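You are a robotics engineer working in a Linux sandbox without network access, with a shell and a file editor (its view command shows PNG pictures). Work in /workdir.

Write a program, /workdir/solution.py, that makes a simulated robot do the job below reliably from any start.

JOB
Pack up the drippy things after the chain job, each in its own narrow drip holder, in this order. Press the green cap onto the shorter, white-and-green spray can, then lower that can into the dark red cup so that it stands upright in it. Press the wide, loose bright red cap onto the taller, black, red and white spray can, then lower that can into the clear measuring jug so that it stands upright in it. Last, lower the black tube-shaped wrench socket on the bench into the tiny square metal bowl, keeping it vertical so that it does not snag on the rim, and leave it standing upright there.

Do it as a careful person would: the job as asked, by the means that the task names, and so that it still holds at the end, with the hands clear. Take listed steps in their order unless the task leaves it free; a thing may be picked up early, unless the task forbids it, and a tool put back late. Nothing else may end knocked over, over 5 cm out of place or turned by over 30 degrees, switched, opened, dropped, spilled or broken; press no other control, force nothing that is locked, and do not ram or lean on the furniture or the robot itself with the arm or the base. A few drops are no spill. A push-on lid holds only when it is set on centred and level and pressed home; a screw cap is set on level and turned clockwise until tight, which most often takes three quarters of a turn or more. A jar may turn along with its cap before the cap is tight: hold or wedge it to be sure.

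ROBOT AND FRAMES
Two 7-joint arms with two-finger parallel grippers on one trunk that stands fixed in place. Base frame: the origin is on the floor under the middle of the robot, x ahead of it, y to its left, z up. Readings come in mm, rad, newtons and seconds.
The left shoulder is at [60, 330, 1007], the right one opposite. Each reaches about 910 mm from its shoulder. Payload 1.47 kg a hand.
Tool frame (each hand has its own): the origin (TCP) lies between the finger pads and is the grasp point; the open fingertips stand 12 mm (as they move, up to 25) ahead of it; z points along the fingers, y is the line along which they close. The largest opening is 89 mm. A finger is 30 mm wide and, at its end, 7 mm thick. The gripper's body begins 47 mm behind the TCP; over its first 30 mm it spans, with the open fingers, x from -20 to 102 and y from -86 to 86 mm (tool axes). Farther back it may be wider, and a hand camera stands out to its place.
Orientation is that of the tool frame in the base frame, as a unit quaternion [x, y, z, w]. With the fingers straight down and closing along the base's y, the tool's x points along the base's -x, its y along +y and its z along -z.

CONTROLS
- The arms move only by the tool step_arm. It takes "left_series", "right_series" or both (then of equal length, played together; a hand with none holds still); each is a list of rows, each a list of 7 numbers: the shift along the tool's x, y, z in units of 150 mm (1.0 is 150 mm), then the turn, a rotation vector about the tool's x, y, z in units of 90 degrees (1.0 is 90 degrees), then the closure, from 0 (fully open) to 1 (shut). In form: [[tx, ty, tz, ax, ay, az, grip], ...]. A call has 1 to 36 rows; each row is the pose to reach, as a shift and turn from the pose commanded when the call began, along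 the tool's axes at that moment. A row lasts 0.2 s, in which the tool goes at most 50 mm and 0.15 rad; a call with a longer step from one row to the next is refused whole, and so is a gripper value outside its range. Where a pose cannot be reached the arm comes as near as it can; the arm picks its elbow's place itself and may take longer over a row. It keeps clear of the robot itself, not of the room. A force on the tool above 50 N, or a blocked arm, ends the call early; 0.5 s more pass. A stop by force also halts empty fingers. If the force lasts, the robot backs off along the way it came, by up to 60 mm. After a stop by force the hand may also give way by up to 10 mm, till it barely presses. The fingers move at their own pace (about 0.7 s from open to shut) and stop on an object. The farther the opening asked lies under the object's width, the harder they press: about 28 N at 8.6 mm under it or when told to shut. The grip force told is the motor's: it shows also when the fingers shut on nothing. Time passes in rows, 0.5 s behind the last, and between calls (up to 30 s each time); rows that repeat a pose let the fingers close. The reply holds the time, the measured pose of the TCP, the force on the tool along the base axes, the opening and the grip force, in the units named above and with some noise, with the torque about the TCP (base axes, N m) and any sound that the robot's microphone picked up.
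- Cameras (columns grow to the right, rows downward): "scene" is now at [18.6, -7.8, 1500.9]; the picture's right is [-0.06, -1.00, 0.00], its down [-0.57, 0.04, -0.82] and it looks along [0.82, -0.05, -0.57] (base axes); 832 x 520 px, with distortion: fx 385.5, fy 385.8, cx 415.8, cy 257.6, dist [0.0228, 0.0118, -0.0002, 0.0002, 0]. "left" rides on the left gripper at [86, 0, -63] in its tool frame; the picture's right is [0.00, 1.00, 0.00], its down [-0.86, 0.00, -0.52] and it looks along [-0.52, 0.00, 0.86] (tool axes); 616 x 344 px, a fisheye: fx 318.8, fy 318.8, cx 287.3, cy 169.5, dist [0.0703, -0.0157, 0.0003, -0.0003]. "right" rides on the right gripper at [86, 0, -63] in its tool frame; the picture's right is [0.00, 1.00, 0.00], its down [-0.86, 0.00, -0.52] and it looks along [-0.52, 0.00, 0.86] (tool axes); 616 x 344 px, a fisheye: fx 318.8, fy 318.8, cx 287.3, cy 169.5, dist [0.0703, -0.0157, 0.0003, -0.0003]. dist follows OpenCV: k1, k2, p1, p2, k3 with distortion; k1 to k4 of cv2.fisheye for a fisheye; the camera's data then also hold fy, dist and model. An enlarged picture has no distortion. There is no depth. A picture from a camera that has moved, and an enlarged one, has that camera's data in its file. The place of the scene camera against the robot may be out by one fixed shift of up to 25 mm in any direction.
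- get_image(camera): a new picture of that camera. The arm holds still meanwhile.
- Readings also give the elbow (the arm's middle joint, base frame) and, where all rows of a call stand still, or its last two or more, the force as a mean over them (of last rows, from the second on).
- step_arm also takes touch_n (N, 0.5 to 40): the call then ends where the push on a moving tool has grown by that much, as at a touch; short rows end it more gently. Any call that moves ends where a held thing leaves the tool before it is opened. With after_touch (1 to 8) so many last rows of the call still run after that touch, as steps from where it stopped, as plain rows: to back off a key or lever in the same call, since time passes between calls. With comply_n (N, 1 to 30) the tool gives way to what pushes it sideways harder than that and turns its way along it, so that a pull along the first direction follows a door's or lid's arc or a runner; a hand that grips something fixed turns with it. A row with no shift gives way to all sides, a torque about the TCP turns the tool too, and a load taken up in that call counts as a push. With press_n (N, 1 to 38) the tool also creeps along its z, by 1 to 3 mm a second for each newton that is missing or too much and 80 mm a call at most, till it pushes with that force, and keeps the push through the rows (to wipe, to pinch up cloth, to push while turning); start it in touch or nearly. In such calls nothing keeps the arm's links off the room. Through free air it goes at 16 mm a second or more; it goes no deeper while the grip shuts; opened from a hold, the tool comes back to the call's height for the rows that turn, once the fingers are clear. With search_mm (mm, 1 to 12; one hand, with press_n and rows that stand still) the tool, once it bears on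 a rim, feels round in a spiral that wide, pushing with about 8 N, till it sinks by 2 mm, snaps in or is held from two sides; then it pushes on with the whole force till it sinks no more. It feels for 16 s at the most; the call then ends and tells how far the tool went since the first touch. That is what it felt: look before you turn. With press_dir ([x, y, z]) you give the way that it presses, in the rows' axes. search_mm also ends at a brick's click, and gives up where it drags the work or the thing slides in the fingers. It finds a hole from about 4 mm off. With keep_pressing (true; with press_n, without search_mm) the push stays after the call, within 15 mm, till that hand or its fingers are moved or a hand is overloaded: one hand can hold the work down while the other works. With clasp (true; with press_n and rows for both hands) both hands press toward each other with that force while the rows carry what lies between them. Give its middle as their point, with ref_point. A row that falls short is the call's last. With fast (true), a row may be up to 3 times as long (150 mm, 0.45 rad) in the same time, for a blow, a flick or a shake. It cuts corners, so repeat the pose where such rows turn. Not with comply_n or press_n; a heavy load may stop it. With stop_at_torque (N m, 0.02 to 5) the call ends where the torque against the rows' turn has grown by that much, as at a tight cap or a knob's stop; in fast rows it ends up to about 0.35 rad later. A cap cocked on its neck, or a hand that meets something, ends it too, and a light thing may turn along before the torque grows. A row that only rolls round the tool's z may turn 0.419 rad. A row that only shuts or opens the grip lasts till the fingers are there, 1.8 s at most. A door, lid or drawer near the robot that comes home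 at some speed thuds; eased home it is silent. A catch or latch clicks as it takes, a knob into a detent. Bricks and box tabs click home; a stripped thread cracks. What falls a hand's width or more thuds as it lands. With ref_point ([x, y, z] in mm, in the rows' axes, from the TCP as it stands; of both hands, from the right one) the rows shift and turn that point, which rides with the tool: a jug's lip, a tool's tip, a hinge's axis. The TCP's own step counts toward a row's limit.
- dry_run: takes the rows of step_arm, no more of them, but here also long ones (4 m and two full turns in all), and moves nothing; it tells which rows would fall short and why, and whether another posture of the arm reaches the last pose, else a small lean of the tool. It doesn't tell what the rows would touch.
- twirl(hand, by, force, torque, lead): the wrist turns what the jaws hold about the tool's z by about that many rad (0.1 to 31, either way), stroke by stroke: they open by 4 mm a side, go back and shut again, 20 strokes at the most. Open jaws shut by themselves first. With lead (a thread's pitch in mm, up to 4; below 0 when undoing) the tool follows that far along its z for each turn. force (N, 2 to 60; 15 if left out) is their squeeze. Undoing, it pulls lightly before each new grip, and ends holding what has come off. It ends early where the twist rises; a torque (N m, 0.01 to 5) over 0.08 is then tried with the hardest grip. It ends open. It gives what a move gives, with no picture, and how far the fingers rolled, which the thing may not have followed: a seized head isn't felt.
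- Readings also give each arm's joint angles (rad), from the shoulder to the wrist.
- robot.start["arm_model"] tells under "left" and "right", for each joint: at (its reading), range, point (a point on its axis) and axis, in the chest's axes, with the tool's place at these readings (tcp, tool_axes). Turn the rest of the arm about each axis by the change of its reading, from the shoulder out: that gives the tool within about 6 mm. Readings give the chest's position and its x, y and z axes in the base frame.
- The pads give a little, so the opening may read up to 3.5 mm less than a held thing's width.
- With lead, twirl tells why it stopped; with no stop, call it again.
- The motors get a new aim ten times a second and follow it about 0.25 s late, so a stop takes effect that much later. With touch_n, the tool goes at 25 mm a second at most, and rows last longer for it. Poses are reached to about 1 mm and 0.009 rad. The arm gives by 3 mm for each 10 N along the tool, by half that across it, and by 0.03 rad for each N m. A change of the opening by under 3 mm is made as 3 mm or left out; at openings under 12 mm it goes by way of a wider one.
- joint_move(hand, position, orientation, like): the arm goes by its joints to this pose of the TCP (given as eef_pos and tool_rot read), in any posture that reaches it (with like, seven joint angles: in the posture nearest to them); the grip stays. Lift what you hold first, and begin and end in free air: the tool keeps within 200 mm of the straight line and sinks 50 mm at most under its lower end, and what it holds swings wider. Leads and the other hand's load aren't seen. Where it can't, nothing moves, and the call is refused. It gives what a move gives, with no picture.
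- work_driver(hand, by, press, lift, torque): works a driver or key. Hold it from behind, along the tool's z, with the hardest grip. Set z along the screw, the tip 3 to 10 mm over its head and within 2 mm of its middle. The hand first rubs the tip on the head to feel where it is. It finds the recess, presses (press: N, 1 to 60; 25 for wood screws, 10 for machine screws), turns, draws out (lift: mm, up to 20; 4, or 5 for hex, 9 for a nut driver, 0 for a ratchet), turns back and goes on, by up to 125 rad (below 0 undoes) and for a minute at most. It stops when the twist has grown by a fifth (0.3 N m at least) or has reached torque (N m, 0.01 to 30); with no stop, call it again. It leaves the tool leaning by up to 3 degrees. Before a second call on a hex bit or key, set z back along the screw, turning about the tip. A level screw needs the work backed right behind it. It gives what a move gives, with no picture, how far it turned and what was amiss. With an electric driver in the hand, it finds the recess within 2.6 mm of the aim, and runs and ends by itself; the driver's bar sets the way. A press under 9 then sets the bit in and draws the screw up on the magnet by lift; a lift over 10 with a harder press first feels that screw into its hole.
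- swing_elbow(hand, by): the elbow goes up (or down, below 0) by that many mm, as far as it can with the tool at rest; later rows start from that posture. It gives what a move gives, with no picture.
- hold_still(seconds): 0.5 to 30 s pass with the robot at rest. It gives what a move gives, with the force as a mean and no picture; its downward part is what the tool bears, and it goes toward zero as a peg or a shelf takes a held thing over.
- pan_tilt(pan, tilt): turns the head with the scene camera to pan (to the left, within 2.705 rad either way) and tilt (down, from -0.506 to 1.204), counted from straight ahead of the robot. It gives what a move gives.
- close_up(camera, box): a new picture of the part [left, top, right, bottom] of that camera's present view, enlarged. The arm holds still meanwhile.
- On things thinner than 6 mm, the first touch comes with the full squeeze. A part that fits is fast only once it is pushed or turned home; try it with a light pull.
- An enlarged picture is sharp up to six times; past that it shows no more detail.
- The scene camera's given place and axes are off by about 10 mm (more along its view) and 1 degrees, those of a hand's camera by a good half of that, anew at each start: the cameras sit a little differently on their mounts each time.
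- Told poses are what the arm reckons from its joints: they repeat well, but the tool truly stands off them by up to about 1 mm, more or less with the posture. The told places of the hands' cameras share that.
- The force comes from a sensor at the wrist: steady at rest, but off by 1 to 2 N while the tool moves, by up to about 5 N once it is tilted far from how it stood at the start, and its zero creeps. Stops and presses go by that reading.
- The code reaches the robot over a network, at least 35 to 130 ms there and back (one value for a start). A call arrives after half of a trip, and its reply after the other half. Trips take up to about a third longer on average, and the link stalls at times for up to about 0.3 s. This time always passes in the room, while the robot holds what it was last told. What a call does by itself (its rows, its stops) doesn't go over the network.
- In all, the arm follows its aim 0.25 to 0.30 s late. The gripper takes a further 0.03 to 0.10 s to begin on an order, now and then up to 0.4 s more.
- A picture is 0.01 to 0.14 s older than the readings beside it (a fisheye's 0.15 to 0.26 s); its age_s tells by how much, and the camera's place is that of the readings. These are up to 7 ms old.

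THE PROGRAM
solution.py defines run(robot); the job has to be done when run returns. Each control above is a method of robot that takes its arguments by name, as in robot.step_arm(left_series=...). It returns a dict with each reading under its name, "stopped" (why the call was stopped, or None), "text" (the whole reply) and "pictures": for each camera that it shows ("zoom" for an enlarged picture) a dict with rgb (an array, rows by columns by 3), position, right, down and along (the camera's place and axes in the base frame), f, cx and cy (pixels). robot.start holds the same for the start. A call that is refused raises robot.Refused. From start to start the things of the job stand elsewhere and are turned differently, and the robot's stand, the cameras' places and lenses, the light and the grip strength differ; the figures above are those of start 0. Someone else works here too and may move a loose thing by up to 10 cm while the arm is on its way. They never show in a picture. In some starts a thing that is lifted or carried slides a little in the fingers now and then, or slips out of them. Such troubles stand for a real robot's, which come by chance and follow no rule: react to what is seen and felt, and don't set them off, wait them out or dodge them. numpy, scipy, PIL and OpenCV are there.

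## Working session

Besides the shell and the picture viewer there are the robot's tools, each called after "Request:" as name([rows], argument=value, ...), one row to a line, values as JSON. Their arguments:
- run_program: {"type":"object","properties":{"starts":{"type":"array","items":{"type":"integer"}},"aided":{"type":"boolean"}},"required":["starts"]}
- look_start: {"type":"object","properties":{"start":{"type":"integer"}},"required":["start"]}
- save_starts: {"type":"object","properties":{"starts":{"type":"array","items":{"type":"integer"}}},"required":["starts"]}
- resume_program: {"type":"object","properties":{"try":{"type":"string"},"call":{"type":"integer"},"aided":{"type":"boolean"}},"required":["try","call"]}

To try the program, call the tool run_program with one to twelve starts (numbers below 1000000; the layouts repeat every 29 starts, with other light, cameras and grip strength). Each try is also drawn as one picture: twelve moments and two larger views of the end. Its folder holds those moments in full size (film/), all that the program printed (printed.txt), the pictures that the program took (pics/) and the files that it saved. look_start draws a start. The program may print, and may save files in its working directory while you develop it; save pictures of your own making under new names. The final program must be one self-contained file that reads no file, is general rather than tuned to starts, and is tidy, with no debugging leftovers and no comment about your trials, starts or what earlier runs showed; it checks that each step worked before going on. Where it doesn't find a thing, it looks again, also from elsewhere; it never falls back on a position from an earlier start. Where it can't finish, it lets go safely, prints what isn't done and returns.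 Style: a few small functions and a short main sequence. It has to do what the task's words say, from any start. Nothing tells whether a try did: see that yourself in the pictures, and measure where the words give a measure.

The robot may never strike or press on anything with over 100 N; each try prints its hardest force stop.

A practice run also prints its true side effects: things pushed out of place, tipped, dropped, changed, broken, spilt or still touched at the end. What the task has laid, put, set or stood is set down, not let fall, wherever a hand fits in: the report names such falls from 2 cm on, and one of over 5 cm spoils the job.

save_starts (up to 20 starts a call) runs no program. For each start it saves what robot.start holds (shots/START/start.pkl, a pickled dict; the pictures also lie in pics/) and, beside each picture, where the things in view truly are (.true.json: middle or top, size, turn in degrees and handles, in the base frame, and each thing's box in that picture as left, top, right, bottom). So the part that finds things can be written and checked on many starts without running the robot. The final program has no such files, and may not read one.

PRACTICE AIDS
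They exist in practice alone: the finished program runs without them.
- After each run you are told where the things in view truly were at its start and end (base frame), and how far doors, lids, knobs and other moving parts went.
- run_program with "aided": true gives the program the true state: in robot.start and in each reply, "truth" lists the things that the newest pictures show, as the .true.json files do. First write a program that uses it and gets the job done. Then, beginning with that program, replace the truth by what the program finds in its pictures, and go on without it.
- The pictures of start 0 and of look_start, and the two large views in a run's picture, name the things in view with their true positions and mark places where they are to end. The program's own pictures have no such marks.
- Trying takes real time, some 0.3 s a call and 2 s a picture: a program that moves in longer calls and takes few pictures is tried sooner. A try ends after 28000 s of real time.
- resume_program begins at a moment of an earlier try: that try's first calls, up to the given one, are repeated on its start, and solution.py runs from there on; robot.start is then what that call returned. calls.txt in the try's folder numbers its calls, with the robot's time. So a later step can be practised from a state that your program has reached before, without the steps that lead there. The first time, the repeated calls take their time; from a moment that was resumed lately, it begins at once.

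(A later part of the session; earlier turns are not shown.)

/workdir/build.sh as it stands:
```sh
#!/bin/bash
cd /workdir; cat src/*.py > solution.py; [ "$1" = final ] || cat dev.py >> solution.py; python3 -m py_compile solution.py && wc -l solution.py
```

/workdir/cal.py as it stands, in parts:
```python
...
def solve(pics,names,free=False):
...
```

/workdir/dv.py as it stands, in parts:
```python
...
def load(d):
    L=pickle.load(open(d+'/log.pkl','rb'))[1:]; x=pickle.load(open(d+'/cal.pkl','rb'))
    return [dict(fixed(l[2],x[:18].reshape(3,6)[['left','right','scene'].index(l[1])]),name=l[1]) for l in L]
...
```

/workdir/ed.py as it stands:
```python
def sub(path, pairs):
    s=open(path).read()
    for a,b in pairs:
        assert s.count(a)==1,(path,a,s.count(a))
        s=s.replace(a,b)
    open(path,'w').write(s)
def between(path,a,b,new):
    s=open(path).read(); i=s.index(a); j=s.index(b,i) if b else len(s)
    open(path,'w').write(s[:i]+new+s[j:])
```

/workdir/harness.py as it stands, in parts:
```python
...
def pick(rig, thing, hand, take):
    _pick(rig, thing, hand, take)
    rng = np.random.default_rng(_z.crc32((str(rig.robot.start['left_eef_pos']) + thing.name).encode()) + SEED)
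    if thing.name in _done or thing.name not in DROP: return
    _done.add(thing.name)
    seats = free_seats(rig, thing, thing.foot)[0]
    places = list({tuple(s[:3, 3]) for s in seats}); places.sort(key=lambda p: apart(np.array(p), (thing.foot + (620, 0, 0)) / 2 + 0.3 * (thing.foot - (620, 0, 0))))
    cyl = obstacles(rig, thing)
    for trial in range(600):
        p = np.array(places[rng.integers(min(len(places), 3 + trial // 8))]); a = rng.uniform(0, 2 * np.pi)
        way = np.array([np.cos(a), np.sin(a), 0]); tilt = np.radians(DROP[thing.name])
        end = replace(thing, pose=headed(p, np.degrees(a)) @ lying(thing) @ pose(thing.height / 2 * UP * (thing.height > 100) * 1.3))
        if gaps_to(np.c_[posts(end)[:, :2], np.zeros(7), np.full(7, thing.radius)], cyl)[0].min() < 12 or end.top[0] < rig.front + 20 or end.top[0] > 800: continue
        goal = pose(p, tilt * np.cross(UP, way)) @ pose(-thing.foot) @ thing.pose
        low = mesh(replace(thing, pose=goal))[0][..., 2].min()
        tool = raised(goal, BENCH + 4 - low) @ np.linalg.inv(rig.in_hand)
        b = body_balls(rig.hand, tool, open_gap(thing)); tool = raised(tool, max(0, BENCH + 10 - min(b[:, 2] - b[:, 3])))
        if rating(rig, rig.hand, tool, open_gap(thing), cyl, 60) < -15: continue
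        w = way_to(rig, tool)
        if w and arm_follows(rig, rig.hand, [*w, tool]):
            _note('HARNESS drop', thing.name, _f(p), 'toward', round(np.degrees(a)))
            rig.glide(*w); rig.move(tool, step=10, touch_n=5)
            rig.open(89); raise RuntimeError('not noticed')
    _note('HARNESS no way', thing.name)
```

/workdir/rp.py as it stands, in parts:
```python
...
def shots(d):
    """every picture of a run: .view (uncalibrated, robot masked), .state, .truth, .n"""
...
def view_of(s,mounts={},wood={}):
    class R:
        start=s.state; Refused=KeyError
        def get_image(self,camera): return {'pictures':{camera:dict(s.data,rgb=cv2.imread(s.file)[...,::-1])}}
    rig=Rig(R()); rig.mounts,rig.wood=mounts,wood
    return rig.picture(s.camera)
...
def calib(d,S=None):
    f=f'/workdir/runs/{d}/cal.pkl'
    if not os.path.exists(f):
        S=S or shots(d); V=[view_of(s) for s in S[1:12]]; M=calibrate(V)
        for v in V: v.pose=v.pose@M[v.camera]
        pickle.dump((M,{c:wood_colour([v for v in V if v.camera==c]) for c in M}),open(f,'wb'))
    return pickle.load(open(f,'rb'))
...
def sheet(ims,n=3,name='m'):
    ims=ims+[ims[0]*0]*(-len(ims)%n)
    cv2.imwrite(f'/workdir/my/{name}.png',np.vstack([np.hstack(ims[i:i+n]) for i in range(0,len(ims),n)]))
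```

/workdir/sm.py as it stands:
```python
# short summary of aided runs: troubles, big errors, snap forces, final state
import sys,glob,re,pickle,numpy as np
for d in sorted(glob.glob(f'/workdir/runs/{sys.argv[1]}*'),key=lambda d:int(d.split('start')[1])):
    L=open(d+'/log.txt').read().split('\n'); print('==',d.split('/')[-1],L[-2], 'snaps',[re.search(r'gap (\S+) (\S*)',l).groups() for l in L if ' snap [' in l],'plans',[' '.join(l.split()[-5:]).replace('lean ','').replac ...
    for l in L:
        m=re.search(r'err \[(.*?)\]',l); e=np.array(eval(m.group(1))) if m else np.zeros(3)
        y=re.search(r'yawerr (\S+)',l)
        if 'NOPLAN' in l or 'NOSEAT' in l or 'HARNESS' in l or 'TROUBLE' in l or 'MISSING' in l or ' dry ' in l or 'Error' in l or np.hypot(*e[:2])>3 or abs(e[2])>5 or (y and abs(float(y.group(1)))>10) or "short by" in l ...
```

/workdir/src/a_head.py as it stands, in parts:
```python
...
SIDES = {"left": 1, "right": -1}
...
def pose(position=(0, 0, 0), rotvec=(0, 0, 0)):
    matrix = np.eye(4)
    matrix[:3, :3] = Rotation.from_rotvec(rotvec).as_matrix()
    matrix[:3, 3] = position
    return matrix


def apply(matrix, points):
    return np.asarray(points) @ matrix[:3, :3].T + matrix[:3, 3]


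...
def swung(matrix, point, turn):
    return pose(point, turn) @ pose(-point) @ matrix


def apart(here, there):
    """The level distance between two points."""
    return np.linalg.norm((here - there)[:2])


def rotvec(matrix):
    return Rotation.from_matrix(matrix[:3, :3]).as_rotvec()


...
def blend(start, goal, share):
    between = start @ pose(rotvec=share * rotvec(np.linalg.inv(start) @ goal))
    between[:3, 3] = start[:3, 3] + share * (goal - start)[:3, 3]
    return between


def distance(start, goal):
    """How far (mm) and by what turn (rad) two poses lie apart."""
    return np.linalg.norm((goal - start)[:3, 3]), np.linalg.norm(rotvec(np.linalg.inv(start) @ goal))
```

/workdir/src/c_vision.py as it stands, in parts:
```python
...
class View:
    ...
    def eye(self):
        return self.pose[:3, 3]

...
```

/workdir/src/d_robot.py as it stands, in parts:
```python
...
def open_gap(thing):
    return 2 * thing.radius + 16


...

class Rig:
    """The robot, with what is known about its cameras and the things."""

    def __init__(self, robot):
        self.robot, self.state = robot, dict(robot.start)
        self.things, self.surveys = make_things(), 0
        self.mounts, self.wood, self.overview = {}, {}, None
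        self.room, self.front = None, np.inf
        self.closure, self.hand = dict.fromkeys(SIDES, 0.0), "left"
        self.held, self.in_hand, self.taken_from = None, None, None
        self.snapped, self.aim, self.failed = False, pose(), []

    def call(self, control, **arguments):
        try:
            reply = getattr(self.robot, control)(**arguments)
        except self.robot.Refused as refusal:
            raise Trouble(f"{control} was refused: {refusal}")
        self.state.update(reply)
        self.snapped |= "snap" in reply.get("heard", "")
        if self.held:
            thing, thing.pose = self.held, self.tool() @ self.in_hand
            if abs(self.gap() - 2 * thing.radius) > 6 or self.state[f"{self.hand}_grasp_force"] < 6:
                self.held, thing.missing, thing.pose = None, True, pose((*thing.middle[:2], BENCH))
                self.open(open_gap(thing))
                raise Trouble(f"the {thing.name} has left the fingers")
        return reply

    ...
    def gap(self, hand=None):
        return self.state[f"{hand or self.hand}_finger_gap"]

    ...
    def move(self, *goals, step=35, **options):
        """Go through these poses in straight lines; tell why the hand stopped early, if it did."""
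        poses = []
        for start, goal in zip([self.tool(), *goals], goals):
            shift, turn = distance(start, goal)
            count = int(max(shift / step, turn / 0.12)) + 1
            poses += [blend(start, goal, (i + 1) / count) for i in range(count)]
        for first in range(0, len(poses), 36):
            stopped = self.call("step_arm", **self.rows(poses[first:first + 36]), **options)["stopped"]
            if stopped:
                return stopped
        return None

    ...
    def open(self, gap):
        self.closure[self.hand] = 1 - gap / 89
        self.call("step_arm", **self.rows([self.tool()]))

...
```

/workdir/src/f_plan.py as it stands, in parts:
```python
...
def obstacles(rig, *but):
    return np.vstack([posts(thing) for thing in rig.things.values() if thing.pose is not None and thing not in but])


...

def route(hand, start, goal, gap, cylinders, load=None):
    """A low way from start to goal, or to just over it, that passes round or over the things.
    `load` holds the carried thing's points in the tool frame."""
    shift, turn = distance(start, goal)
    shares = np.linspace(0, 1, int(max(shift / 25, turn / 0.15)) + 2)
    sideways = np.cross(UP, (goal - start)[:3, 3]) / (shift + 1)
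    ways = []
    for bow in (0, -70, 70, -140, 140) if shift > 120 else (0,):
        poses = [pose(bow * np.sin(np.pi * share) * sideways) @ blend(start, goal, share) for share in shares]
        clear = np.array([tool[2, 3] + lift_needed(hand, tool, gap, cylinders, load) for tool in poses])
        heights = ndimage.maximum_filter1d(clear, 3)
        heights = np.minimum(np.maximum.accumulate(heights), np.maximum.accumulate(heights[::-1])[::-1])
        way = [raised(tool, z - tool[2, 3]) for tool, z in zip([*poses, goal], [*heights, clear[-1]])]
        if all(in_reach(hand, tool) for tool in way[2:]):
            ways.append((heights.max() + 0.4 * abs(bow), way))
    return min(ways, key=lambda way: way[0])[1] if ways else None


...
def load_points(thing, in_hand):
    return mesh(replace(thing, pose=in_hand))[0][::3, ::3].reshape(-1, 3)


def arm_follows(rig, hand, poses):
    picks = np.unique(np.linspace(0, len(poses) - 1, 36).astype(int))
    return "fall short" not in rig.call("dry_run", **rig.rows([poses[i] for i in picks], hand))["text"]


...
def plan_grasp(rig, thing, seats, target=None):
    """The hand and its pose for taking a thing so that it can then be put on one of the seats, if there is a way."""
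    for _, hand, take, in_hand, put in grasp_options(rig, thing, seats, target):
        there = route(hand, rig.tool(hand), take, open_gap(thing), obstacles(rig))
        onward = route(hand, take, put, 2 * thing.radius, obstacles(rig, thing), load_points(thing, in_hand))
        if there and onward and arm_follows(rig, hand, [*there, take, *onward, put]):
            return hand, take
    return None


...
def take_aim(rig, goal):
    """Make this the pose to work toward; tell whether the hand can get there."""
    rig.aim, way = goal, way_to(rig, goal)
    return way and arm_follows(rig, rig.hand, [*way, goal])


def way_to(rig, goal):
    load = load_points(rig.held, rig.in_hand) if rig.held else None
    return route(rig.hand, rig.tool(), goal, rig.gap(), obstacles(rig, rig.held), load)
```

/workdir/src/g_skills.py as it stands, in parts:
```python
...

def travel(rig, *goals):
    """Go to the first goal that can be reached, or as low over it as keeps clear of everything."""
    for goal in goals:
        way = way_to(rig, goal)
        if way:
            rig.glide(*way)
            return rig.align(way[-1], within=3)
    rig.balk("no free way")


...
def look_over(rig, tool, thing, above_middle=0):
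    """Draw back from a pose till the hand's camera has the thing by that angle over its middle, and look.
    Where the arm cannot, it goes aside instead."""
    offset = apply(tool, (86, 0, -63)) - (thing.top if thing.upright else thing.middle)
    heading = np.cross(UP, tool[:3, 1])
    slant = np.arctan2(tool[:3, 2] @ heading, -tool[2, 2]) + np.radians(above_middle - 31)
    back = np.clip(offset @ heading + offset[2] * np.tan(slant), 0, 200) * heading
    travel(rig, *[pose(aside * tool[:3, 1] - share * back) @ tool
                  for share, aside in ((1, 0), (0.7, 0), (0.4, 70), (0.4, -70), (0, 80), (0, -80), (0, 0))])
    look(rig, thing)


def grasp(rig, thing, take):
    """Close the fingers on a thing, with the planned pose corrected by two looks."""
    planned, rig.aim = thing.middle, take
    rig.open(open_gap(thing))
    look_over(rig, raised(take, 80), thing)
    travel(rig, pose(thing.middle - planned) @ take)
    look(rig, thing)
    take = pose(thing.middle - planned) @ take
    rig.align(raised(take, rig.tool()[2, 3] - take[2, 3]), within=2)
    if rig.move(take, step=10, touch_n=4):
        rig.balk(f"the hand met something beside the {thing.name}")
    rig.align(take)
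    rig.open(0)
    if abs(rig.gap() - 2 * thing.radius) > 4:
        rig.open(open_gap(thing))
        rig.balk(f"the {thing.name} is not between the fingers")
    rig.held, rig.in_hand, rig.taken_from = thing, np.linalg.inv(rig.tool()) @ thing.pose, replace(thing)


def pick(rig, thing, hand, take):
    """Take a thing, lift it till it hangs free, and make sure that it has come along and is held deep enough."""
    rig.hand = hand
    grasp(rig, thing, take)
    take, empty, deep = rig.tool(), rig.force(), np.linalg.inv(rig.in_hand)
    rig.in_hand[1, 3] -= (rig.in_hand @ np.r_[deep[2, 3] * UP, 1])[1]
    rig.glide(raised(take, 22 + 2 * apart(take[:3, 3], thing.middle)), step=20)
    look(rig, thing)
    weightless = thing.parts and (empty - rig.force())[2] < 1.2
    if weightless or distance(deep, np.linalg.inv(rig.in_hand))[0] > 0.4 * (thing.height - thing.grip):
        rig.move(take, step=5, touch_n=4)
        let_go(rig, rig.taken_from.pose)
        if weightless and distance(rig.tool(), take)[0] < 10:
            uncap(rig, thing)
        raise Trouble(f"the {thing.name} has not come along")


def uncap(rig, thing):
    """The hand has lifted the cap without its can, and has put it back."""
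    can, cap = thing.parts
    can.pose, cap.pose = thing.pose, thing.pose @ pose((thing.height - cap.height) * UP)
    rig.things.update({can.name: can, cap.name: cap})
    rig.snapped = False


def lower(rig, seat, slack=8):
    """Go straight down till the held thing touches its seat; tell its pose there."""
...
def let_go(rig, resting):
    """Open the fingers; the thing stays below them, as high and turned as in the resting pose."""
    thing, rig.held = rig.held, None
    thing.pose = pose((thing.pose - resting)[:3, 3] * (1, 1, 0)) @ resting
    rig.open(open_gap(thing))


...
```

```bash
cd /workdir; cp -r src src_v3; python3 - <<'E'
from ed import *
sub('src/d_robot.py',[
('''class Rig:
''','''def kinematics(model, angles):
    """The tool's pose in the chest's frame, and how it moves (m, rad) with each joint."""
    chain, points, axes = pose(), [], []
    for point, axis, turn in zip(np.array(model["point"]), np.array(model["axis"]), angles - model["at"]):
        points.append(apply(chain, point))
        axes.append(chain[:3, :3] @ axis)
        chain = chain @ swung(pose(), point, turn * axis)
    tool = pose(model["tcp"])
    tool[:3, :3] = np.transpose(model["tool_axes"])
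    tool = chain @ tool
    return tool, np.c_[np.cross(axes, tool[:3, 3] - points) / 1000, axes].T


class Rig:
'''),
('self.snapped, self.aim, self.failed = False, pose(), []','self.snapped, self.popped, self.aim, self.failed = False, False, pose(), []'),
('''        self.snapped |= "snap" in reply.get("heard", "")
''','''        for sound in reply.get("heard", "").split(", "):
            self.snapped |= sound == "snap"
            self.popped = sound == "pop" or self.popped and sound != "snap"
'''),
])
sub('src/f_plan.py',[
('''def route(hand, start, goal, gap, cylinders, load=None):
    """A low way from start to goal, or to just over it, that passes round or over the things.
''','''def routes(hand, start, goal, gap, cylinders, load=None):
    """Low ways from start to goal, or to just over it, that pass round or over the things, the best first.
'''),
('    return min(ways, key=lambda way: way[0])[1] if ways else None','    return [way for _, way in sorted(ways, key=lambda way: way[0])]'),
('''def arm_follows(rig, hand, poses):
    picks''','''def joints_allow(rig, hand, poses):
    """Whether the arm, moving its joints as little as it can, gets through these poses within their ranges."""
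    model, angles = rig.robot.start["arm_model"][hand], np.array(rig.state[f"{hand}_joint angles"])
    for goal in stepped([rig.tool(hand), *poses], 35):
        for _ in range(4):
            tool, moves = kinematics(model, angles)
            miss = np.r_[(goal - tool)[:3, 3] - rig.state["chest position"], 1000 * rotvec(goal @ np.linalg.inv(tool))]
            change = moves.T @ np.linalg.solve(moves @ moves.T + 0.02 ** 2 * np.eye(6), miss / 1000)
            angles = np.clip(angles + change / max(1, np.abs(change).max() / 0.3), *np.transpose(model["range"]))
        if np.linalg.norm(miss[:3]) > 8:
            return False
    return True


def arm_follows(rig, hand, poses):
    picks'''),
('''        there = route(hand, rig.tool(hand), take, open_gap(thing), obstacles(rig))
        onward = route(hand, take, put, 2 * thing.radius, obstacles(rig, thing), load_points(thing, in_hand))
        if there and onward and arm_follows(rig, hand, [*there, take, *onward, put]):
            return hand, take
''','''        there = routes(hand, rig.tool(hand), take, open_gap(thing), obstacles(rig))
        onward = routes(hand, take, put, 2 * thing.radius, obstacles(rig, thing), load_points(thing, in_hand))
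        ways = [[*first, take, *second, put] for first in there[:1] for second in onward[:1]]
        if any(joints_allow(rig, hand, way) and arm_follows(rig, hand, way) for way in ways):
            return hand, take
'''),
('rig.aim, way = goal, way_to(rig, goal)','rig.aim, way = goal, way_to(rig, goal, goal)'),
('''def way_to(rig, goal):
''','''def way_to(rig, goal, *onward):
    """The best way to the goal from which the arm can also go on through the onward poses, if there is one."""
'''),
('''    return route(rig.hand, rig.tool(), goal, rig.gap(), obstacles(rig, rig.held), load)
''','''    ways = routes(rig.hand, rig.tool(), goal, rig.gap(), obstacles(rig, rig.held), load)
    return next((way for way in ways if joints_allow(rig, rig.hand, [*way, *onward])), None)
'''),
])
sub('src/d_robot.py',[('''        poses = []
        for start, goal in zip([self.tool(), *goals], goals):
            shift, turn = distance(start, goal)
            count = int(max(shift / step, turn / 0.12)) + 1
            poses += [blend(start, goal, (i + 1) / count) for i in range(count)]
''','''        poses = stepped([self.tool(), *goals], step)
''')])
sub('src/a_head.py',[('''    return np.linalg.norm((goal - start)[:3, 3]), np.linalg.norm(rotvec(np.linalg.inv(start) @ goal))
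''','''    return np.linalg.norm((goal - start)[:3, 3]), np.linalg.norm(rotvec(np.linalg.inv(start) @ goal))


def stepped(corners, step):
    """Poses on the straight lines from the first corner through the others, at most `step` apart."""
    poses = []
    for start, goal in zip(corners, corners[1:]):
        shift, turn = distance(start, goal)
        count = int(max(shift / step, turn / 0.12)) + 1
        poses += [blend(start, goal, (i + 1) / count) for i in range(count)]
    return poses
''')])
sub('src/g_skills.py',[
('''def travel(rig, *goals):
''','''def travel(rig, *goals, onward=()):
'''),
('way = way_to(rig, goal)\n','way = way_to(rig, goal, *onward)\n'),
('''    travel(rig, *[pose(aside * tool[:3, 1] - share * back) @ tool
                  for share, aside in ((1, 0), (0.7, 0), (0.4, 70), (0.4, -70), (0, 80), (0, -80), (0, 0))])
''','''    offsets = (1, 0), (0.7, 0), (0.4, 70), (0.4, -70), (0, 80), (0, -80), (0, 0)
    travel(rig, *[pose(aside * tool[:3, 1] - share * back) @ tool for share, aside in offsets], onward=[tool])
'''),
('''        let_go(rig, rig.taken_from.pose)
        if weightless and distance(rig.tool(), take)[0] < 10:
            uncap(rig, thing)
''','''        rig.popped |= bool(weightless) and distance(rig.tool(), take)[0] < 10
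        let_go(rig, rig.taken_from.pose)
'''),
('''    """The hand has lifted the cap without its can, and has put it back."""
''','''    """The cap has come loose: from now on it is a thing of its own again."""
'''),
('''    rig.snapped = False


def lower''','''    rig.snapped = rig.popped = False


def lower'''),
('''    rig.open(open_gap(thing))


def set_down''','''    rig.open(open_gap(thing))
    if rig.popped and thing.parts:
        uncap(rig, thing)


def set_down'''),
])
E
sed -i 's/w = way_to(rig, tool)$/w = way_to(rig, tool, tool)/' harness.py; ./build.sh; cat rp.py; cat t22.py | head -40
```

```text
1277 solution.py
"""offline replay helpers"""
import pickle,glob,os,sys,time
exec(''.join(open(f).read() for f in sorted(glob.glob('/workdir/src/*.py'))))
np.set_printoptions(precision=2,suppress=True,linewidth=200)
TN = {'short can': 'chain lube can', 'tall can': 'spray can', 'cup': 'dark red parts cup', 'jug': 'measuring jug', 'socket': 'extra-large impact socket', 'bowl': 'float bowl', 'green cap': 'lid46', 'red cap': 'lid51'}
class Shot: pass
def shots(d):
    """every picture of a run: .view (uncalibrated, robot masked), .state, .truth, .n"""
    d='/workdir/runs/'+d
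    st,rec=pickle.load(open(d+'/rec.pkl','rb'))
    files=[f for f in sorted(glob.glob(d+'/pics/*.png'),key=lambda f:int(os.path.basename(f).split('_')[0])) if not os.path.basename(f).startswith('000')]
    class R:
        start=st; Refused=KeyError
    r=R(); rig=Rig(r); truth={}; out=[]
    for i,(n,k,o) in enumerate(rec,1):
        for t in o.get('truth',[]):
            truth[t['name']+(str(int(t['size'][2])) if t['name']=='lid' else '')]=t
        if n in('get_image','close_up'):
            s=Shot(); s.n=i; s.camera=k['camera']; s.zoom=n=='close_up'; s.file=files.pop(0); s.data=next(iter(o['pictures'].values()))
            s.state=dict(rig.state); s.truth={a:truth[b] for a,b in TN.items() if b in truth}; out.append(s)
        else: rig.state.update(o)
    return out
def view_of(s,mounts={},wood={}):
    class R:
        start=s.state; Refused=KeyError
        def get_image(self,camera): return {'pictures':{camera:dict(s.data,rgb=cv2.imread(s.file)[...,::-1])}}
    rig=Rig(R()); rig.mounts,rig.wood=mounts,wood
    return rig.picture(s.camera)
def rig_of(s):
    class R: start=s.state
    return Rig(R())
def calib(d,S=None):
    f=f'/workdir/runs/{d}/cal.pkl'
    if not os.path.exists(f):
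        S=S or shots(d); V=[view_of(s) for s in S[1:12]]; M=calibrate(V)
        for v in V: v.pose=v.pose@M[v.camera]
        pickle.dump((M,{c:wood_colour([v for v in V if v.camera==c]) for c in M}),open(f,'wb'))
    return pickle.load(open(f,'rb'))
def true_pose(t,name):
    y=np.radians(t['yaw']); c=np.array(t['centre'],float)
    if name=='jug': c-=14.5*np.array([np.cos(y),np.sin(y),0])
    c[2]-=t['size'][2]/2
    if abs(c[2]-BENCH)<1: c[2]=BENCH
    return pose(c,y*UP)
def draw(view,things,k=2,crop=True):
    im=cv2.resize(np.ascontiguousarray(view.data['rgb'][...,::-1]),None,fx=k,fy=k,interpolation=cv2.INTER_CUBIC)
    P=[]
    for th in things:
        p,_=outline(th,view.eye); px=(view.project(p)+.5)*k-.5; P.append(px)
        for q,f in zip(px,view.read(view.image,view.project(p)[None])[1][0]): cv2.circle(im,(int(round(q[0])),int(round(q[1]))),1,(0,255,255) if f else (255,0,0),-1)
    if crop:
        P=np.vstack(P); c=(P.min(0)+P.max(0))/2; h=max(P.max(0)-P.min(0))/2+15*k
        im=cv2.warpAffine(im,np.array([[200/h,0,200-c[0]*200/h],[0,200/h,200-c[1]*200/h]]),(400,400),flags=cv2.INTER_AREA)
    return im
def sheet(ims,n=3,name='m'):
    ims=ims+[ims[0]*0]*(-len(ims)%n)
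    cv2.imwrite(f'/workdir/my/{name}.png',np.vstack([np.hstack(ims[i:i+n]) for i in range(0,len(ims),n)]))
from rp import *
import collections
import rp; rp.arm_follows=lambda *a: True
rng=np.random.default_rng(1); C=collections.Counter(); fails=[]
for d in sorted(glob.glob('/workdir/runs/019*')+glob.glob('/workdir/runs/015*')):
    d=d.split('/')[-1]; f=f'/workdir/runs/{d}/room.pkl'
    if not os.path.exists(f):
        S=shots(d); M,W=calib(d,S); V=[view_of(s,M,W) for s in S[1:12]]; tr=S[11].truth
        P={k:true_pose(tr[k],k) for k in tr}; T=make_things(); front=min(P[k][0,3]-T[k].radius for k in P)
        pickle.dump((P,bare_room(V,front),front,S[12].state),open(f,'wb'))
    P,room,front,state=pickle.load(open(f,'rb'))
    for name,cap,seam,holder in (("short can","green cap",130,'cup'),("tall can","red cap",147.5,'jug')):
      for rep in range(int(sys.argv[1])):
        class R: start=dict(state)
        rig=Rig(R()); rig.room=room; T=rig.things
        for h in SIDES:
            rig.state[h+'_eef_pos']=home_pose(h)[:3,3]; rig.state[h+'_tool_rot']=Rotation.from_matrix(home_pose(h)[:3,:3]).as_quat()
        for k in T: T[k].pose,T[k].missing=P[k],False
        T['short can']=capped(T['short can'],T.pop('green cap'),130)
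        if name=='tall can': T[name]=capped(T[name],T.pop(cap),seam); T['short can'].pose=raised(T['cup'].pose,4)
        th=T[name]; a,b=th.foot.copy(),T[holder].foot
        while True:
            m=a+(b-a)*rng.uniform()+np.r_[rng.normal(0,70,2),0]; yaw=rng.uniform(-180,180)
            th.pose=headed(m,yaw)@lying(th)
            if front+30<m[0]<790 and gaps_to(np.c_[posts(th)[:,:2],np.zeros(7),np.full(7,32)],obstacles(rig,th))[0].min()>1: break
        r='none'
        for kind,seats in zip(('stand','lay'),free_seats(rig,th,b)):
            p=plan_grasp(rig,th,seats)
            if p: r=kind; break
        C[r]+=1
        if r=='none': fails.append((d[4:],name[0],m[:2].round(),round(yaw),gaps_to(np.c_[posts(th)[:,:2],np.zeros(7),np.full(7,32)],obstacles(rig,th))[0].min().round(),
            sum(rating(rig,h,t,open_gap(th),obstacles(rig,th),70)>-np.inf for h in SIDES for g in holds(th) for t in g),[len(s) for s in free_seats(rig,th,b)]))
print(C)
for f in fails[:25]: print(*f)
```

```bash
cd /workdir; python3 - <<'E'
from ed import *
sub('src/a_head.py',[('matrix[:3, :3] = Rotation.from_rotvec(rotvec).as_matrix()','matrix[:3, :3] = cv2.Rodrigues(np.array(rotvec, float))[0]')])
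E
./build.sh; cat > t30.py <<'E'
from rp import *
import collections
C=collections.Counter(); T=0
for d in sorted(glob.glob('runs/019*')+glob.glob('runs/023*')):
    st,rec=pickle.load(open(d+'/rec.pkl','rb'))
    class R_: start=st
    rig=Rig(R_())
    for i,(n,k,o) in enumerate(rec,1):
        for h in SIDES:
            if n=='step_arm' and len(k.get(h+'_series',[]))>3 and not o['stopped'] and 'press_n' not in k:
                poses=[rig.tool(h)@pose(np.array(r[:3])*150,np.array(r[3:6])*np.pi/2) for r in k[h+'_series']]
                t=time.time(); ok=joints_allow(rig,h,poses); T+=time.time()-t
                real=np.linalg.norm(poses[-1][:3,3]-o[h+'_eef_pos'])<8
                C[ok,bool(real),'short by' in o['text']]+=1
                if ok!=real: print(d,i,h,ok,real,np.round(o[h+'_joint angles'],1),[l[-120:] for l in o['text'].split('\n') if 'short' in l])
        rig.state.update(o)
print(C,T)
E
python3 t30.py
```

```text
1277 solution.py
runs/019_start21 118 left False True [ 1.5 -0.9 -0.9  1.4  2.2 -1.7 -3. ] []
runs/023_start22 182 left False True [-2.2 -0.6  1.9  1.7 -1.6 -0.7  1.9] []
runs/023_start22 246 left False True [ 1.6  0.3 -1.3  2.1  2.1  0.3 -2. ] []
runs/023_start22 288 left False True [ 1.7  1.1 -1.4  1.9  0.6  0.   0.5] []
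runs/023_start22 399 left False True [-2.1 -0.1  2.7  2.2  0.3 -0.1 -0.2] []
runs/023_start22 403 left False True [-2.5 -0.2  3.1  2.2  0.2 -0.3 -0.2] []
Counter({(True, True, False): 1235, (False, False, True): 22, (False, True, False): 6}) 28.132344961166382
```

Request:
run_program(starts=[21,22,3,7,19,15,16,18,20,13], aided=true)

```text
start 21: the program ran to its end; ended at 333 s after 248 calls; force stops 0; side effects: none; picture: runs/025_start21/film.png
truly, at the start (base frame, mm): chain lube can middle [573.0, 150.0, 901.0], turned 35.0 degrees; dark red parts cup middle [888.0, 76.0, 843.0], turned -167.0 degrees; spray can middle [606.0, -235.0, 909.0], turned 117.0 degrees; measuring jug middle [704.0, -95.0, 892.0], turned 0.0 degrees; extra-large impact socket middle [796.0, 51.0, 840.0], turned 161.0 degrees; float bowl middle [693.0, 256.0, 832.0], turned 82.0 degrees
truly, at the end (base frame, mm): chain lube can middle [893.0, 77.0, 905.0], turned 24.0 degrees; dark red parts cup middle [888.0, 76.0, 843.0], turned -167.0 degrees; spray can middle [689.0, -93.0, 913.0], turned 127.0 degrees; measuring jug middle [704.0, -95.0, 892.0], turned 0.0 degrees; extra-large impact socket middle [692.0, 256.0, 844.0], turned 152.0 degrees; float bowl middle [693.0, 256.0, 832.0], turned 82.0 degrees
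truly, parts that move: left workbench drawer slides from 0 (shut) to 545 (open) mm: 0 at the start, 0 to 0 on the way, 0 at the end; right workbench drawer slides from 0 (shut) to 545 (open) mm: 0 at the start, 0 to 0 on the way, 0 at the end

start 22: the program ran to its end; ended at 295 s after 233 calls; force stops 0; side effects: none; picture: runs/025_start22/film.png
truly, at the start (base frame, mm): chain lube can middle [611.0, 383.0, 901.0], turned 173.0 degrees; dark red parts cup middle [882.0, 85.0, 843.0], turned 177.0 degrees; spray can middle [649.0, -529.0, 909.0], turned -21.0 degrees; measuring jug middle [566.0, -176.0, 892.0], turned -105.0 degrees; extra-large impact socket middle [720.0, -27.0, 840.0], turned 78.0 degrees; float bowl middle [650.0, 81.0, 832.0], turned 87.0 degrees
truly, at the end (base frame, mm): chain lube can middle [883.0, 85.0, 905.0], turned 153.0 degrees; dark red parts cup middle [881.0, 85.0, 843.0], turned 177.0 degrees; spray can middle [572.0, -162.0, 913.0], turned 20.0 degrees; measuring jug middle [566.0, -176.0, 892.0], turned -105.0 degrees; extra-large impact socket middle [650.0, 81.0, 844.0], turned 88.0 degrees; float bowl middle [650.0, 81.0, 832.0], turned 87.0 degrees
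truly, parts that move: left workbench drawer slides from 0 (shut) to 545 (open) mm: 0 at the start, 0 to 0 on the way, 0 at the end; right workbench drawer slides from 0 (shut) to 545 (open) mm: 0 at the start, 0 to 0 on the way, 0 at the end

start 3: the program ran to its end; ended at 383 s after 285 calls; force stops 0; side effects: none; picture: runs/025_start3/film.png
truly, at the start (base frame, mm): chain lube can middle [669.0, 206.0, 901.0], turned -76.0 degrees; dark red parts cup middle [882.0, 78.0, 843.0], turned 148.0 degrees; spray can middle [594.0, -176.0, 909.0], turned -139.0 degrees; measuring jug middle [662.0, 68.0, 892.0], turned -9.0 degrees; extra-large impact socket middle [586.0, -37.0, 840.0], turned 94.0 degrees; float bowl middle [748.0, -195.0, 832.0], turned -11.0 degrees
truly, at the end (base frame, mm): chain lube can middle [882.0, 78.0, 905.0], turned -69.0 degrees; dark red parts cup middle [882.0, 78.0, 843.0], turned 148.0 degrees; spray can middle [649.0, 71.0, 913.0], turned -120.0 degrees; measuring jug middle [662.0, 68.0, 892.0], turned -9.0 degrees; extra-large impact socket middle [747.0, -195.0, 844.0], turned 74.0 degrees; float bowl middle [748.0, -195.0, 832.0], turned -11.0 degrees
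truly, parts that move: left workbench drawer slides from 0 (shut) to 545 (open) mm: 0 at the start, 0 to 0 on the way, 0 at the end; right workbench drawer slides from 0 (shut) to 545 (open) mm: 0 at the start, 0 to 0 on the way, 0 at the end
the short can has left the fingers

start 7: the program ran to its end; ended at 319 s after 248 calls; force stops 0; side effects: none; picture: runs/025_start7/film.png
truly, at the start (base frame, mm): chain lube can middle [580.0, 201.0, 901.0], turned 146.0 degrees; dark red parts cup middle [872.0, 112.0, 843.0], turned -82.0 degrees; spray can middle [622.0, -210.0, 909.0], turned -122.0 degrees; measuring jug middle [704.0, -45.0, 892.0], turned 0.0 degrees; extra-large impact socket middle [560.0, 391.0, 840.0], turned 64.0 degrees; float bowl middle [563.0, 81.0, 832.0], turned -77.0 degrees
truly, at the end (base frame, mm): chain lube can middle [873.0, 112.0, 905.0], turned 145.0 degrees; dark red parts cup middle [872.0, 112.0, 843.0], turned -82.0 degrees; spray can middle [690.0, -43.0, 913.0], turned -112.0 degrees; measuring jug middle [704.0, -45.0, 892.0], turned 0.0 degrees; extra-large impact socket middle [562.0, 82.0, 844.0], turned 23.0 degrees; float bowl middle [563.0, 81.0, 832.0], turned -77.0 degrees
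truly, parts that move: left workbench drawer slides from 0 (shut) to 545 (open) mm: 0 at the start, 0 to 0 on the way, 0 at the end; right workbench drawer slides from 0 (shut) to 545 (open) mm: 0 at the start, 0 to 0 on the way, 0 at the end

start 19: the program ran to its end; ended at 315 s after 232 calls; force stops 0; side effects: none; picture: runs/025_start19/film.png
truly, at the start (base frame, mm): chain lube can middle [678.0, 245.0, 901.0], turned 59.0 degrees; dark red parts cup middle [882.0, 118.0, 843.0], turned -95.0 degrees; spray can middle [546.0, -288.0, 909.0], turned -174.0 degrees; measuring jug middle [686.0, -191.0, 892.0], turned -4.0 degrees; extra-large impact socket middle [765.0, 30.0, 840.0], turned -96.0 degrees; float bowl middle [545.0, 165.0, 832.0], turned -127.0 degrees
truly, at the end (base frame, mm): chain lube can middle [883.0, 119.0, 905.0], turned 50.0 degrees; dark red parts cup middle [882.0, 118.0, 843.0], turned -95.0 degrees; spray can middle [674.0, -190.0, 913.0], turned -163.0 degrees; measuring jug middle [686.0, -191.0, 892.0], turned -4.0 degrees; extra-large impact socket middle [544.0, 164.0, 844.0], turned -96.0 degrees; float bowl middle [545.0, 165.0, 832.0], turned -127.0 degrees
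truly, parts that move: left workbench drawer slides from 0 (shut) to 545 (open) mm: 0 at the start, 0 to 0 on the way, 0 at the end; right workbench drawer slides from 0 (shut) to 545 (open) mm: 0 at the start, 0 to 0 on the way, 0 at the end

start 15: the program ran to its end; ended at 324 s after 250 calls; force stops 0; side effects: none; picture: runs/025_start15/film.png
truly, at the start (base frame, mm): chain lube can middle [502.0, 258.0, 901.0], turned 54.0 degrees; dark red parts cup middle [784.0, 11.0, 843.0], turned -91.0 degrees; spray can middle [720.0, -232.0, 909.0], turned 38.0 degrees; measuring jug middle [586.0, -229.0, 892.0], turned 95.0 degrees; extra-large impact socket middle [553.0, 109.0, 840.0], turned 12.0 degrees; float bowl middle [648.0, 143.0, 832.0], turned 82.0 degrees
truly, at the end (base frame, mm): chain lube can middle [787.0, 12.0, 905.0], turned 44.0 degrees; dark red parts cup middle [784.0, 11.0, 843.0], turned -91.0 degrees; spray can middle [587.0, -245.0, 913.0], turned 38.0 degrees; measuring jug middle [586.0, -229.0, 892.0], turned 96.0 degrees; extra-large impact socket middle [647.0, 143.0, 844.0], turned 12.0 degrees; float bowl middle [648.0, 143.0, 832.0], turned 82.0 degrees; lid middle [587.0, -245.0, 997.0], turned -50.0 degrees
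truly, parts that move: right workbench drawer slides from 0 (shut) to 545 (open) mm: 0 at the start, 0 to 0 on the way, 0 at the end; left workbench drawer slides from 0 (shut) to 545 (open) mm: 0 at the start, 0 to 0 on the way, 0 at the end

start 16: the program ran to its end; ended at 424 s after 333 calls; force stops 0; side effects: none; picture: runs/025_start16/film.png
truly, at the start (base frame, mm): chain lube can middle [530.0, 232.0, 901.0], turned -127.0 degrees; dark red parts cup middle [812.0, 97.0, 843.0], turned -149.0 degrees; spray can middle [674.0, -277.0, 909.0], turned -91.0 degrees; measuring jug middle [636.0, 10.0, 892.0], turned 84.0 degrees; extra-large impact socket middle [657.0, 147.0, 840.0], turned 9.0 degrees; float bowl middle [526.0, -164.0, 832.0], turned -143.0 degrees
truly, at the end (base frame, mm): chain lube can middle [813.0, 97.0, 905.0], turned -137.0 degrees; dark red parts cup middle [812.0, 97.0, 843.0], turned -149.0 degrees; spray can middle [635.0, -6.0, 913.0], turned -72.0 degrees; measuring jug middle [636.0, 10.0, 892.0], turned 84.0 degrees; extra-large impact socket middle [525.0, -163.0, 844.0], turned 63.0 degrees; float bowl middle [526.0, -164.0, 832.0], turned -143.0 degrees
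truly, parts that move: right workbench drawer slides from 0 (shut) to 545 (open) mm: 0 at the start, 0 to 0 on the way, 0 at the end; left workbench drawer slides from 0 (shut) to 545 (open) mm: 0 at the start, 0 to 0 on the way, 0 at the end
the bowl is not where it was

start 18: the program ran to its end; ended at 359 s after 267 calls; force stops 0; side effects: none; picture: runs/025_start18/film.png
truly, at the start (base frame, mm): chain lube can middle [506.0, 320.0, 901.0], turned -148.0 degrees; dark red parts cup middle [841.0, 176.0, 843.0], turned -166.0 degrees; spray can middle [633.0, -168.0, 909.0], turned 169.0 degrees; measuring jug middle [543.0, 10.0, 892.0], turned -115.0 degrees; extra-large impact socket middle [572.0, 179.0, 840.0], turned -108.0 degrees; float bowl middle [722.0, 117.0, 832.0], turned -125.0 degrees
truly, at the end (base frame, mm): chain lube can middle [844.0, 176.0, 905.0], turned -159.0 degrees; dark red parts cup middle [841.0, 176.0, 843.0], turned -166.0 degrees; spray can middle [549.0, 23.0, 913.0], turned 178.0 degrees; measuring jug middle [543.0, 10.0, 892.0], turned -115.0 degrees; extra-large impact socket middle [723.0, 117.0, 844.0], turned -108.0 degrees; float bowl middle [722.0, 117.0, 832.0], turned -125.0 degrees
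truly, parts that move: right workbench drawer slides from 0 (shut) to 545 (open) mm: 0 at the start, 0 to 0 on the way, 0 at the end; left workbench drawer slides from 0 (shut) to 545 (open) mm: 0 at the start, 0 to 0 on the way, 0 at the end
the short can is not found

start 20: the program ran to its end; ended at 326 s after 246 calls; force stops 0; side effects: none; picture: runs/025_start20/film.png
truly, at the start (base frame, mm): chain lube can middle [678.0, 426.0, 901.0], turned 90.0 degrees; dark red parts cup middle [679.0, 245.0, 843.0], turned 104.0 degrees; spray can middle [635.0, -472.0, 909.0], turned 162.0 degrees; measuring jug middle [599.0, -194.0, 892.0], turned -105.0 degrees; extra-large impact socket middle [782.0, 3.0, 840.0], turned -6.0 degrees; float bowl middle [548.0, 199.0, 832.0], turned -14.0 degrees
truly, at the end (base frame, mm): chain lube can middle [680.0, 245.0, 905.0], turned 70.0 degrees; dark red parts cup middle [679.0, 245.0, 843.0], turned 104.0 degrees; spray can middle [605.0, -179.0, 913.0], turned -168.0 degrees; measuring jug middle [599.0, -194.0, 892.0], turned -105.0 degrees; extra-large impact socket middle [547.0, 199.0, 844.0], turned -5.0 degrees; float bowl middle [548.0, 199.0, 832.0], turned -14.0 degrees
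truly, parts that move: right workbench drawer slides from 0 (shut) to 545 (open) mm: 0 at the start, 0 to 0 on the way, 0 at the end; left workbench drawer slides from 0 (shut) to 545 (open) mm: 0 at the start, 0 to 0 on the way, 0 at the end

start 13: the program ran to its end; ended at 319 s after 250 calls; force stops 0; side effects: none; picture: runs/025_start13/film.png
truly, at the start (base frame, mm): chain lube can middle [589.0, 438.0, 901.0], turned 7.0 degrees; dark red parts cup middle [781.0, 109.0, 843.0], turned 8.0 degrees; spray can middle [697.0, -422.0, 909.0], turned -2.0 degrees; measuring jug middle [555.0, -101.0, 892.0], turned -12.0 degrees; extra-large impact socket middle [791.0, 23.0, 840.0], turned 69.0 degrees; float bowl middle [523.0, 155.0, 832.0], turned 95.0 degrees
truly, at the end (base frame, mm): chain lube can middle [782.0, 108.0, 905.0], turned -24.0 degrees; dark red parts cup middle [781.0, 109.0, 843.0], turned 8.0 degrees; spray can middle [541.0, -99.0, 913.0], turned 38.0 degrees; measuring jug middle [555.0, -101.0, 892.0], turned -12.0 degrees; extra-large impact socket middle [522.0, 154.0, 844.0], turned 38.0 degrees; float bowl middle [523.0, 155.0, 832.0], turned 95.0 degrees
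truly, parts that move: left workbench drawer slides from 0 (shut) to 545 (open) mm: 0 at the start, 0 to 0 on the way, 0 at the end; right workbench drawer slides from 0 (shut) to 545 (open) mm: 0 at the start, 0 to 0 on the way, 0 at the end
```

```bash
cd /workdir; python3 sm.py 025_; grep -n -B12 -A25 "TROUBLE" runs/025_start16/log.txt | cut -c1-170 | head -70
```

```text
== 025_start3 [285] cpu 64 snaps [('65.9', '16'), ('65.9', '20')] plans ['left 30 -0', 'left 53 -30', 'left 53 -30', 'right 30 -0', 'left 30 -40', 'right 38 30']
    [95] TROUBLE the short can has left the fingers
== 025_start7 [248] cpu 42 snaps [('64.8', '20'), ('0.0', '28')] plans ['left 30 10', 'left 45 -10', 'right 30 30', 'right 30 10', 'left 30 10']
== 025_start13 [250] cpu 39 snaps [('65.7', '20'), ('0.0', '23')] plans ['left 45 70', 'left 30 10', 'right 30 -0', 'right 30 -10', 'left 45 10']
== 025_start15 [250] cpu 40 snaps [('0.0', '28'), ('65.3', '20')] plans ['left 15 -10', 'left 38 -10', 'right 45 60', 'right 30 10', 'right 30 40']
== 025_start16 [333] cpu 53 snaps [('0.0', '23'), ('0.0', '23')] plans ['left 15 -0', 'left 30 -10', 'right 30 -0', 'right 30 10', 'left 45 -80', 'right 30 10']
    [248] find bowl MISSING ([524.8, -163.2, 820.0], 0.0) [-0.03, -0.03, -0.03, -0.03] err [-1.2, 0.8, 0.0] truetilt 0
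    [248] TROUBLE the bowl is not where it was
    [251] find cup MISSING ([810.9, 98.1, 820.0], 0.0) [-0.05] err [-1.1, 1.1, -0.5] truetilt 0
    [251] find bowl MISSING ([524.8, -163.2, 820.0], 0.0) [-0.01, -0.01, -0.01, -0.02] err [-1.2, 0.8, 0.0] truetilt 0
    [251] find jug MISSING ([634.2, -4.4, 820.0], 0.0) [-0.06, -0.02, -0.02, -0.02] err [-0.3, 0.0, 0.5] truetilt 0 yawerr 0
== 025_start18 [267] cpu 45 snaps [('65.3', '20'), ('66.0', '20')] plans ['left 30 -60', 'left 38 -0', 'right 30 -0', 'left 30 -40', 'left 30 -20']
    [37] find short can MISSING None [-0.02, -0.01, -0.01, -0.02] 
    [37] TROUBLE the short can is not found
== 025_start19 [232] cpu 39 snaps [('64.8', '20'), ('65.5', '16')] plans ['left 30 -10', 'left 53 -10', 'right 30 60', 'right 30 -0', 'left 30 -20']
== 025_start20 [246] cpu 44 snaps [('66.0', '16'), ('0.0', '23')] plans ['left 30 -0', 'left 30 10', 'right 45 10', 'right 30 -10', 'left 30 -20']
    [207] find jug  ([605.7, -179.6, 820.0], 0.0) [0.08, 0.08, 0.08, 0.07] err [3.0, 0.4, 0.5] truetilt 0 yawerr 0
    [245] find jug  ([605.9, -179.7, 820.0], 0.0) [0.08, 0.1, 0.08, 0.07] err [3.2, 0.3, 0.5] truetilt 0 yawerr 0
== 025_start21 [248] cpu 40 snaps [('65.9', '12'), ('0.0', '23')] plans ['left 30 -0', 'left 60 -10', 'right 30 10', 'right 30 10', 'left 38 -0']
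    [100] hold short can [0.18, 0.21, 0.2, 0.19] grip [-0.6, 0.1, 149.3] tilt 0.3 err [-3.9, -0.7, 4.2] truetilt 2
== 025_start22 [233] cpu 40 snaps [('65.9', '16'), ('64.6', '20')] plans ['left 30 -0', 'left 53 -0', 'right 30 -10', 'right 30 -20', 'left 30 -30']
100-[223] find socket  ([656.5, 148.0, 820.0], 0.0) [0.45] err [-0.5, 1.0, 0.0] truetilt 0
101-[223] find bowl  ([525.3, -163.0, 820.0], 0.0) [0.18] err [-0.7, 1.0, 0.0] truetilt 0
102-[223] find jug  ([634.2, -4.4, 820.0], 0.0) [0.1, 0.11, 0.1, 0.1] err [-0.3, 0.0, 0.5] truetilt 0 yawerr 0
103-[224] plan socket [655.7, 152.1, 871.9] left lean 45.0 yaw -80.0
104-[229] find socket  ([656.4, 148.0, 820.0], 0.0) [0.3] err [-0.6, 1.0, 0.0] truetilt 0
105-[233] find socket  ([656.4, 147.9, 820.0], 0.0) [0.28] err [-0.6, 0.9, 0.0] truetilt 0
106-[239] hold socket [0.27, 0.28, 0.26, 0.19] grip [-0.0, 4.1, 52.4] tilt 0.0 err [-0.6, 1.3, 0.1] truetilt 0
107-[240] seat socket [525.3, -163.0, 823.0] up 1.0 lean 44.8 yaw -50.0
108-[244] hold socket [0.22, 0.21, 0.2, 0.2] grip [-0.0, 4.1, 52.5] tilt 0.2 err [-1.2, 0.4, -0.6] truetilt 0
109-[244] find bowl  ([524.8, -163.2, 820.0], 0.0) [0.16] err [-1.2, 0.8, 0.0] truetilt 0
110-[248] hold socket [0.14, 0.16, 0.14, 0.14] grip [0.0, 4.1, 52.4] tilt 0.1 err [-0.8, 0.8, -0.3] truetilt 0
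111-[248] find bowl MISSING ([524.8, -163.2, 820.0], 0.0) [-0.03, -0.03, -0.03, -0.03] err [-1.2, 0.8, 0.0] truetilt 0
112:[248] TROUBLE the bowl is not where it was
113-[251] find cup MISSING ([810.9, 98.1, 820.0], 0.0) [-0.05] err [-1.1, 1.1, -0.5] truetilt 0
114-[251] find tall can  ([635.6, -4.6, 823.0], 0.0) [0.27] err [0.6, 1.4, -0.5] truetilt 0
115-[251] find short can  ([811.1, 98.2, 824.0], 0.0) [0.15] err [-1.9, 1.2, 0.0] truetilt 0
116-[251] find bowl MISSING ([524.8, -163.2, 820.0], 0.0) [-0.01, -0.01, -0.01, -0.02] err [-1.2, 0.8, 0.0] truetilt 0
117-[251] find jug MISSING ([634.2, -4.4, 820.0], 0.0) [-0.06, -0.02, -0.02, -0.02] err [-0.3, 0.0, 0.5] truetilt 0 yawerr 0
118-[252] seat socket [600.0, -200.0, 820.0] up 1.0 lean 44.8 yaw -40.1
119-[256] hold socket [0.22, 0.21, 0.2, 0.2] grip [-0.0, 4.1, 52.4] tilt 0.1 err [-0.8, 0.3, -0.6] truetilt 0
120-[259] step_arm t 322.7 left [596.8, -197.1, 872.1] F [0.7, 0.7, 0.3] gap 28.1   the force on the tool changed by as much as was asked; the   []
121-[294] find cup  ([811.4, 98.1, 820.0], 0.0) [0.11, 0.11] err [-0.6, 1.1, -0.5] truetilt 0
122-[294] find tall can  ([635.4, -4.6, 823.0], 0.0) [0.14] err [0.4, 1.4, -0.5] truetilt 0
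123-[294] find short can  ([811.5, 98.3, 824.0], 0.0) [0.29] err [-1.5, 1.3, 0.0] truetilt 0
124-[294] find socket  ([600.2, -199.8, 820.0], 0.0) [0.31] err [-0.8, 1.2, 0.0] truetilt 0
125-[294] find bowl  ([525.5, -162.9, 820.0], 0.0) [0.18, 0.18, 0.18, 0.11] err [-0.5, 1.1, 0.0] truetilt 0
126-[294] find jug  ([634.1, -4.5, 820.0], 0.0) [0.11, 0.11, 0.09, 0.09] err [-0.4, -0.1, 0.5] truetilt 0 yawerr -0
127-[295] plan socket [597.3, -200.3, 872.9] right lean 30.0 yaw 10.0
128-[300] find socket  ([600.3, -199.9, 820.0], 0.0) [0.24] err [-0.7, 1.1, 0.0] truetilt 0
129-[304] find socket  ([600.4, -199.9, 820.0], 0.0) [0.25] err [-0.6, 1.1, 0.0] truetilt 0
130-[310] hold socket [0.24, 0.26, 0.26, 0.2] grip [-2.4, 2.0, 52.9] tilt 0.0 err [0.2, 0.5, -0.4] truetilt 0
131-[311] seat socket [525.5, -162.9, 823.0] up 1.0 lean 30.1 yaw 19.4
132-[315] hold socket [0.24, 0.26, 0.23, 0.2] grip [-2.6, 2.1, 53.2] tilt 0.1 err [-0.3, 0.7, -0.8] truetilt 1
133-[315] find bowl  ([525.9, -162.8, 820.0], 0.0) [0.15] err [-0.1, 1.2, 0.0] truetilt 0
134-[319] hold socket [0.21, 0.22, 0.18, 0.15] grip [-2.7, 2.3, 53.3] tilt 0.1 err [0.0, 0.4, -0.9] truetilt 1
135-[319] find bowl  ([524.8, -162.9, 820.0], 0.0) [0.13] err [-1.2, 1.1, 0.0] truetilt 0
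136-[322] step_arm t 412.4 right [521.3, -163.6, 876.6] F [0.6, 1.7, 0.0] gap 27.4   the force on the tool changed by as much as was asked; the   []
137-[327] find socket  ([525.0, -162.7, 823.0], 0.0) [0.24] err [0.0, 0.3, -1.0] truetilt 0
```

```bash
cd /workdir; cat pc.py; cat > t31.py <<'E'
from rp import *
d=sys.argv[1]; S=shots(d); M,W=calib(d,S); ims=[]
for s in S:
    if s.n in map(int,sys.argv[2:]):
        v=view_of(s,M,W); im=np.ascontiguousarray(v.data['rgb'][...,::-1]).astype(float); im[v.free==0]=im[v.free==0]*0.6+np.array([100,0,100])*.9
        k=min(600/im.shape[1],400/im.shape[0]); im=cv2.resize(im.clip(0,255).astype(np.uint8),None,fx=k,fy=k); c=np.zeros((400,600,3),np.uint8); c[:im.shape[0],:im.shape[1]]=im[:400,:600]; ims.append(c)
sheet(ims,2)
E
python3 t31.py 025_start16 247 248 249 250
```

```text
# montage of the pictures taken at these calls: pc.py RUN n n n
from rp import *
S=shots(sys.argv[1]); ims=[]
for n in map(int,sys.argv[2:]):
    s=min(S,key=lambda s:abs(s.n-n)); im=cv2.imread(s.file); k=min(616/im.shape[1],400/im.shape[0]); im=cv2.resize(im,None,fx=k,fy=k)
    c=np.zeros((400,616,3),np.uint8); c[:im.shape[0],:im.shape[1]]=im; cv2.putText(c,str(s.n),(5,20),0,.7,(0,255,255),2); ims.append(c)
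sheet(ims,2)
```

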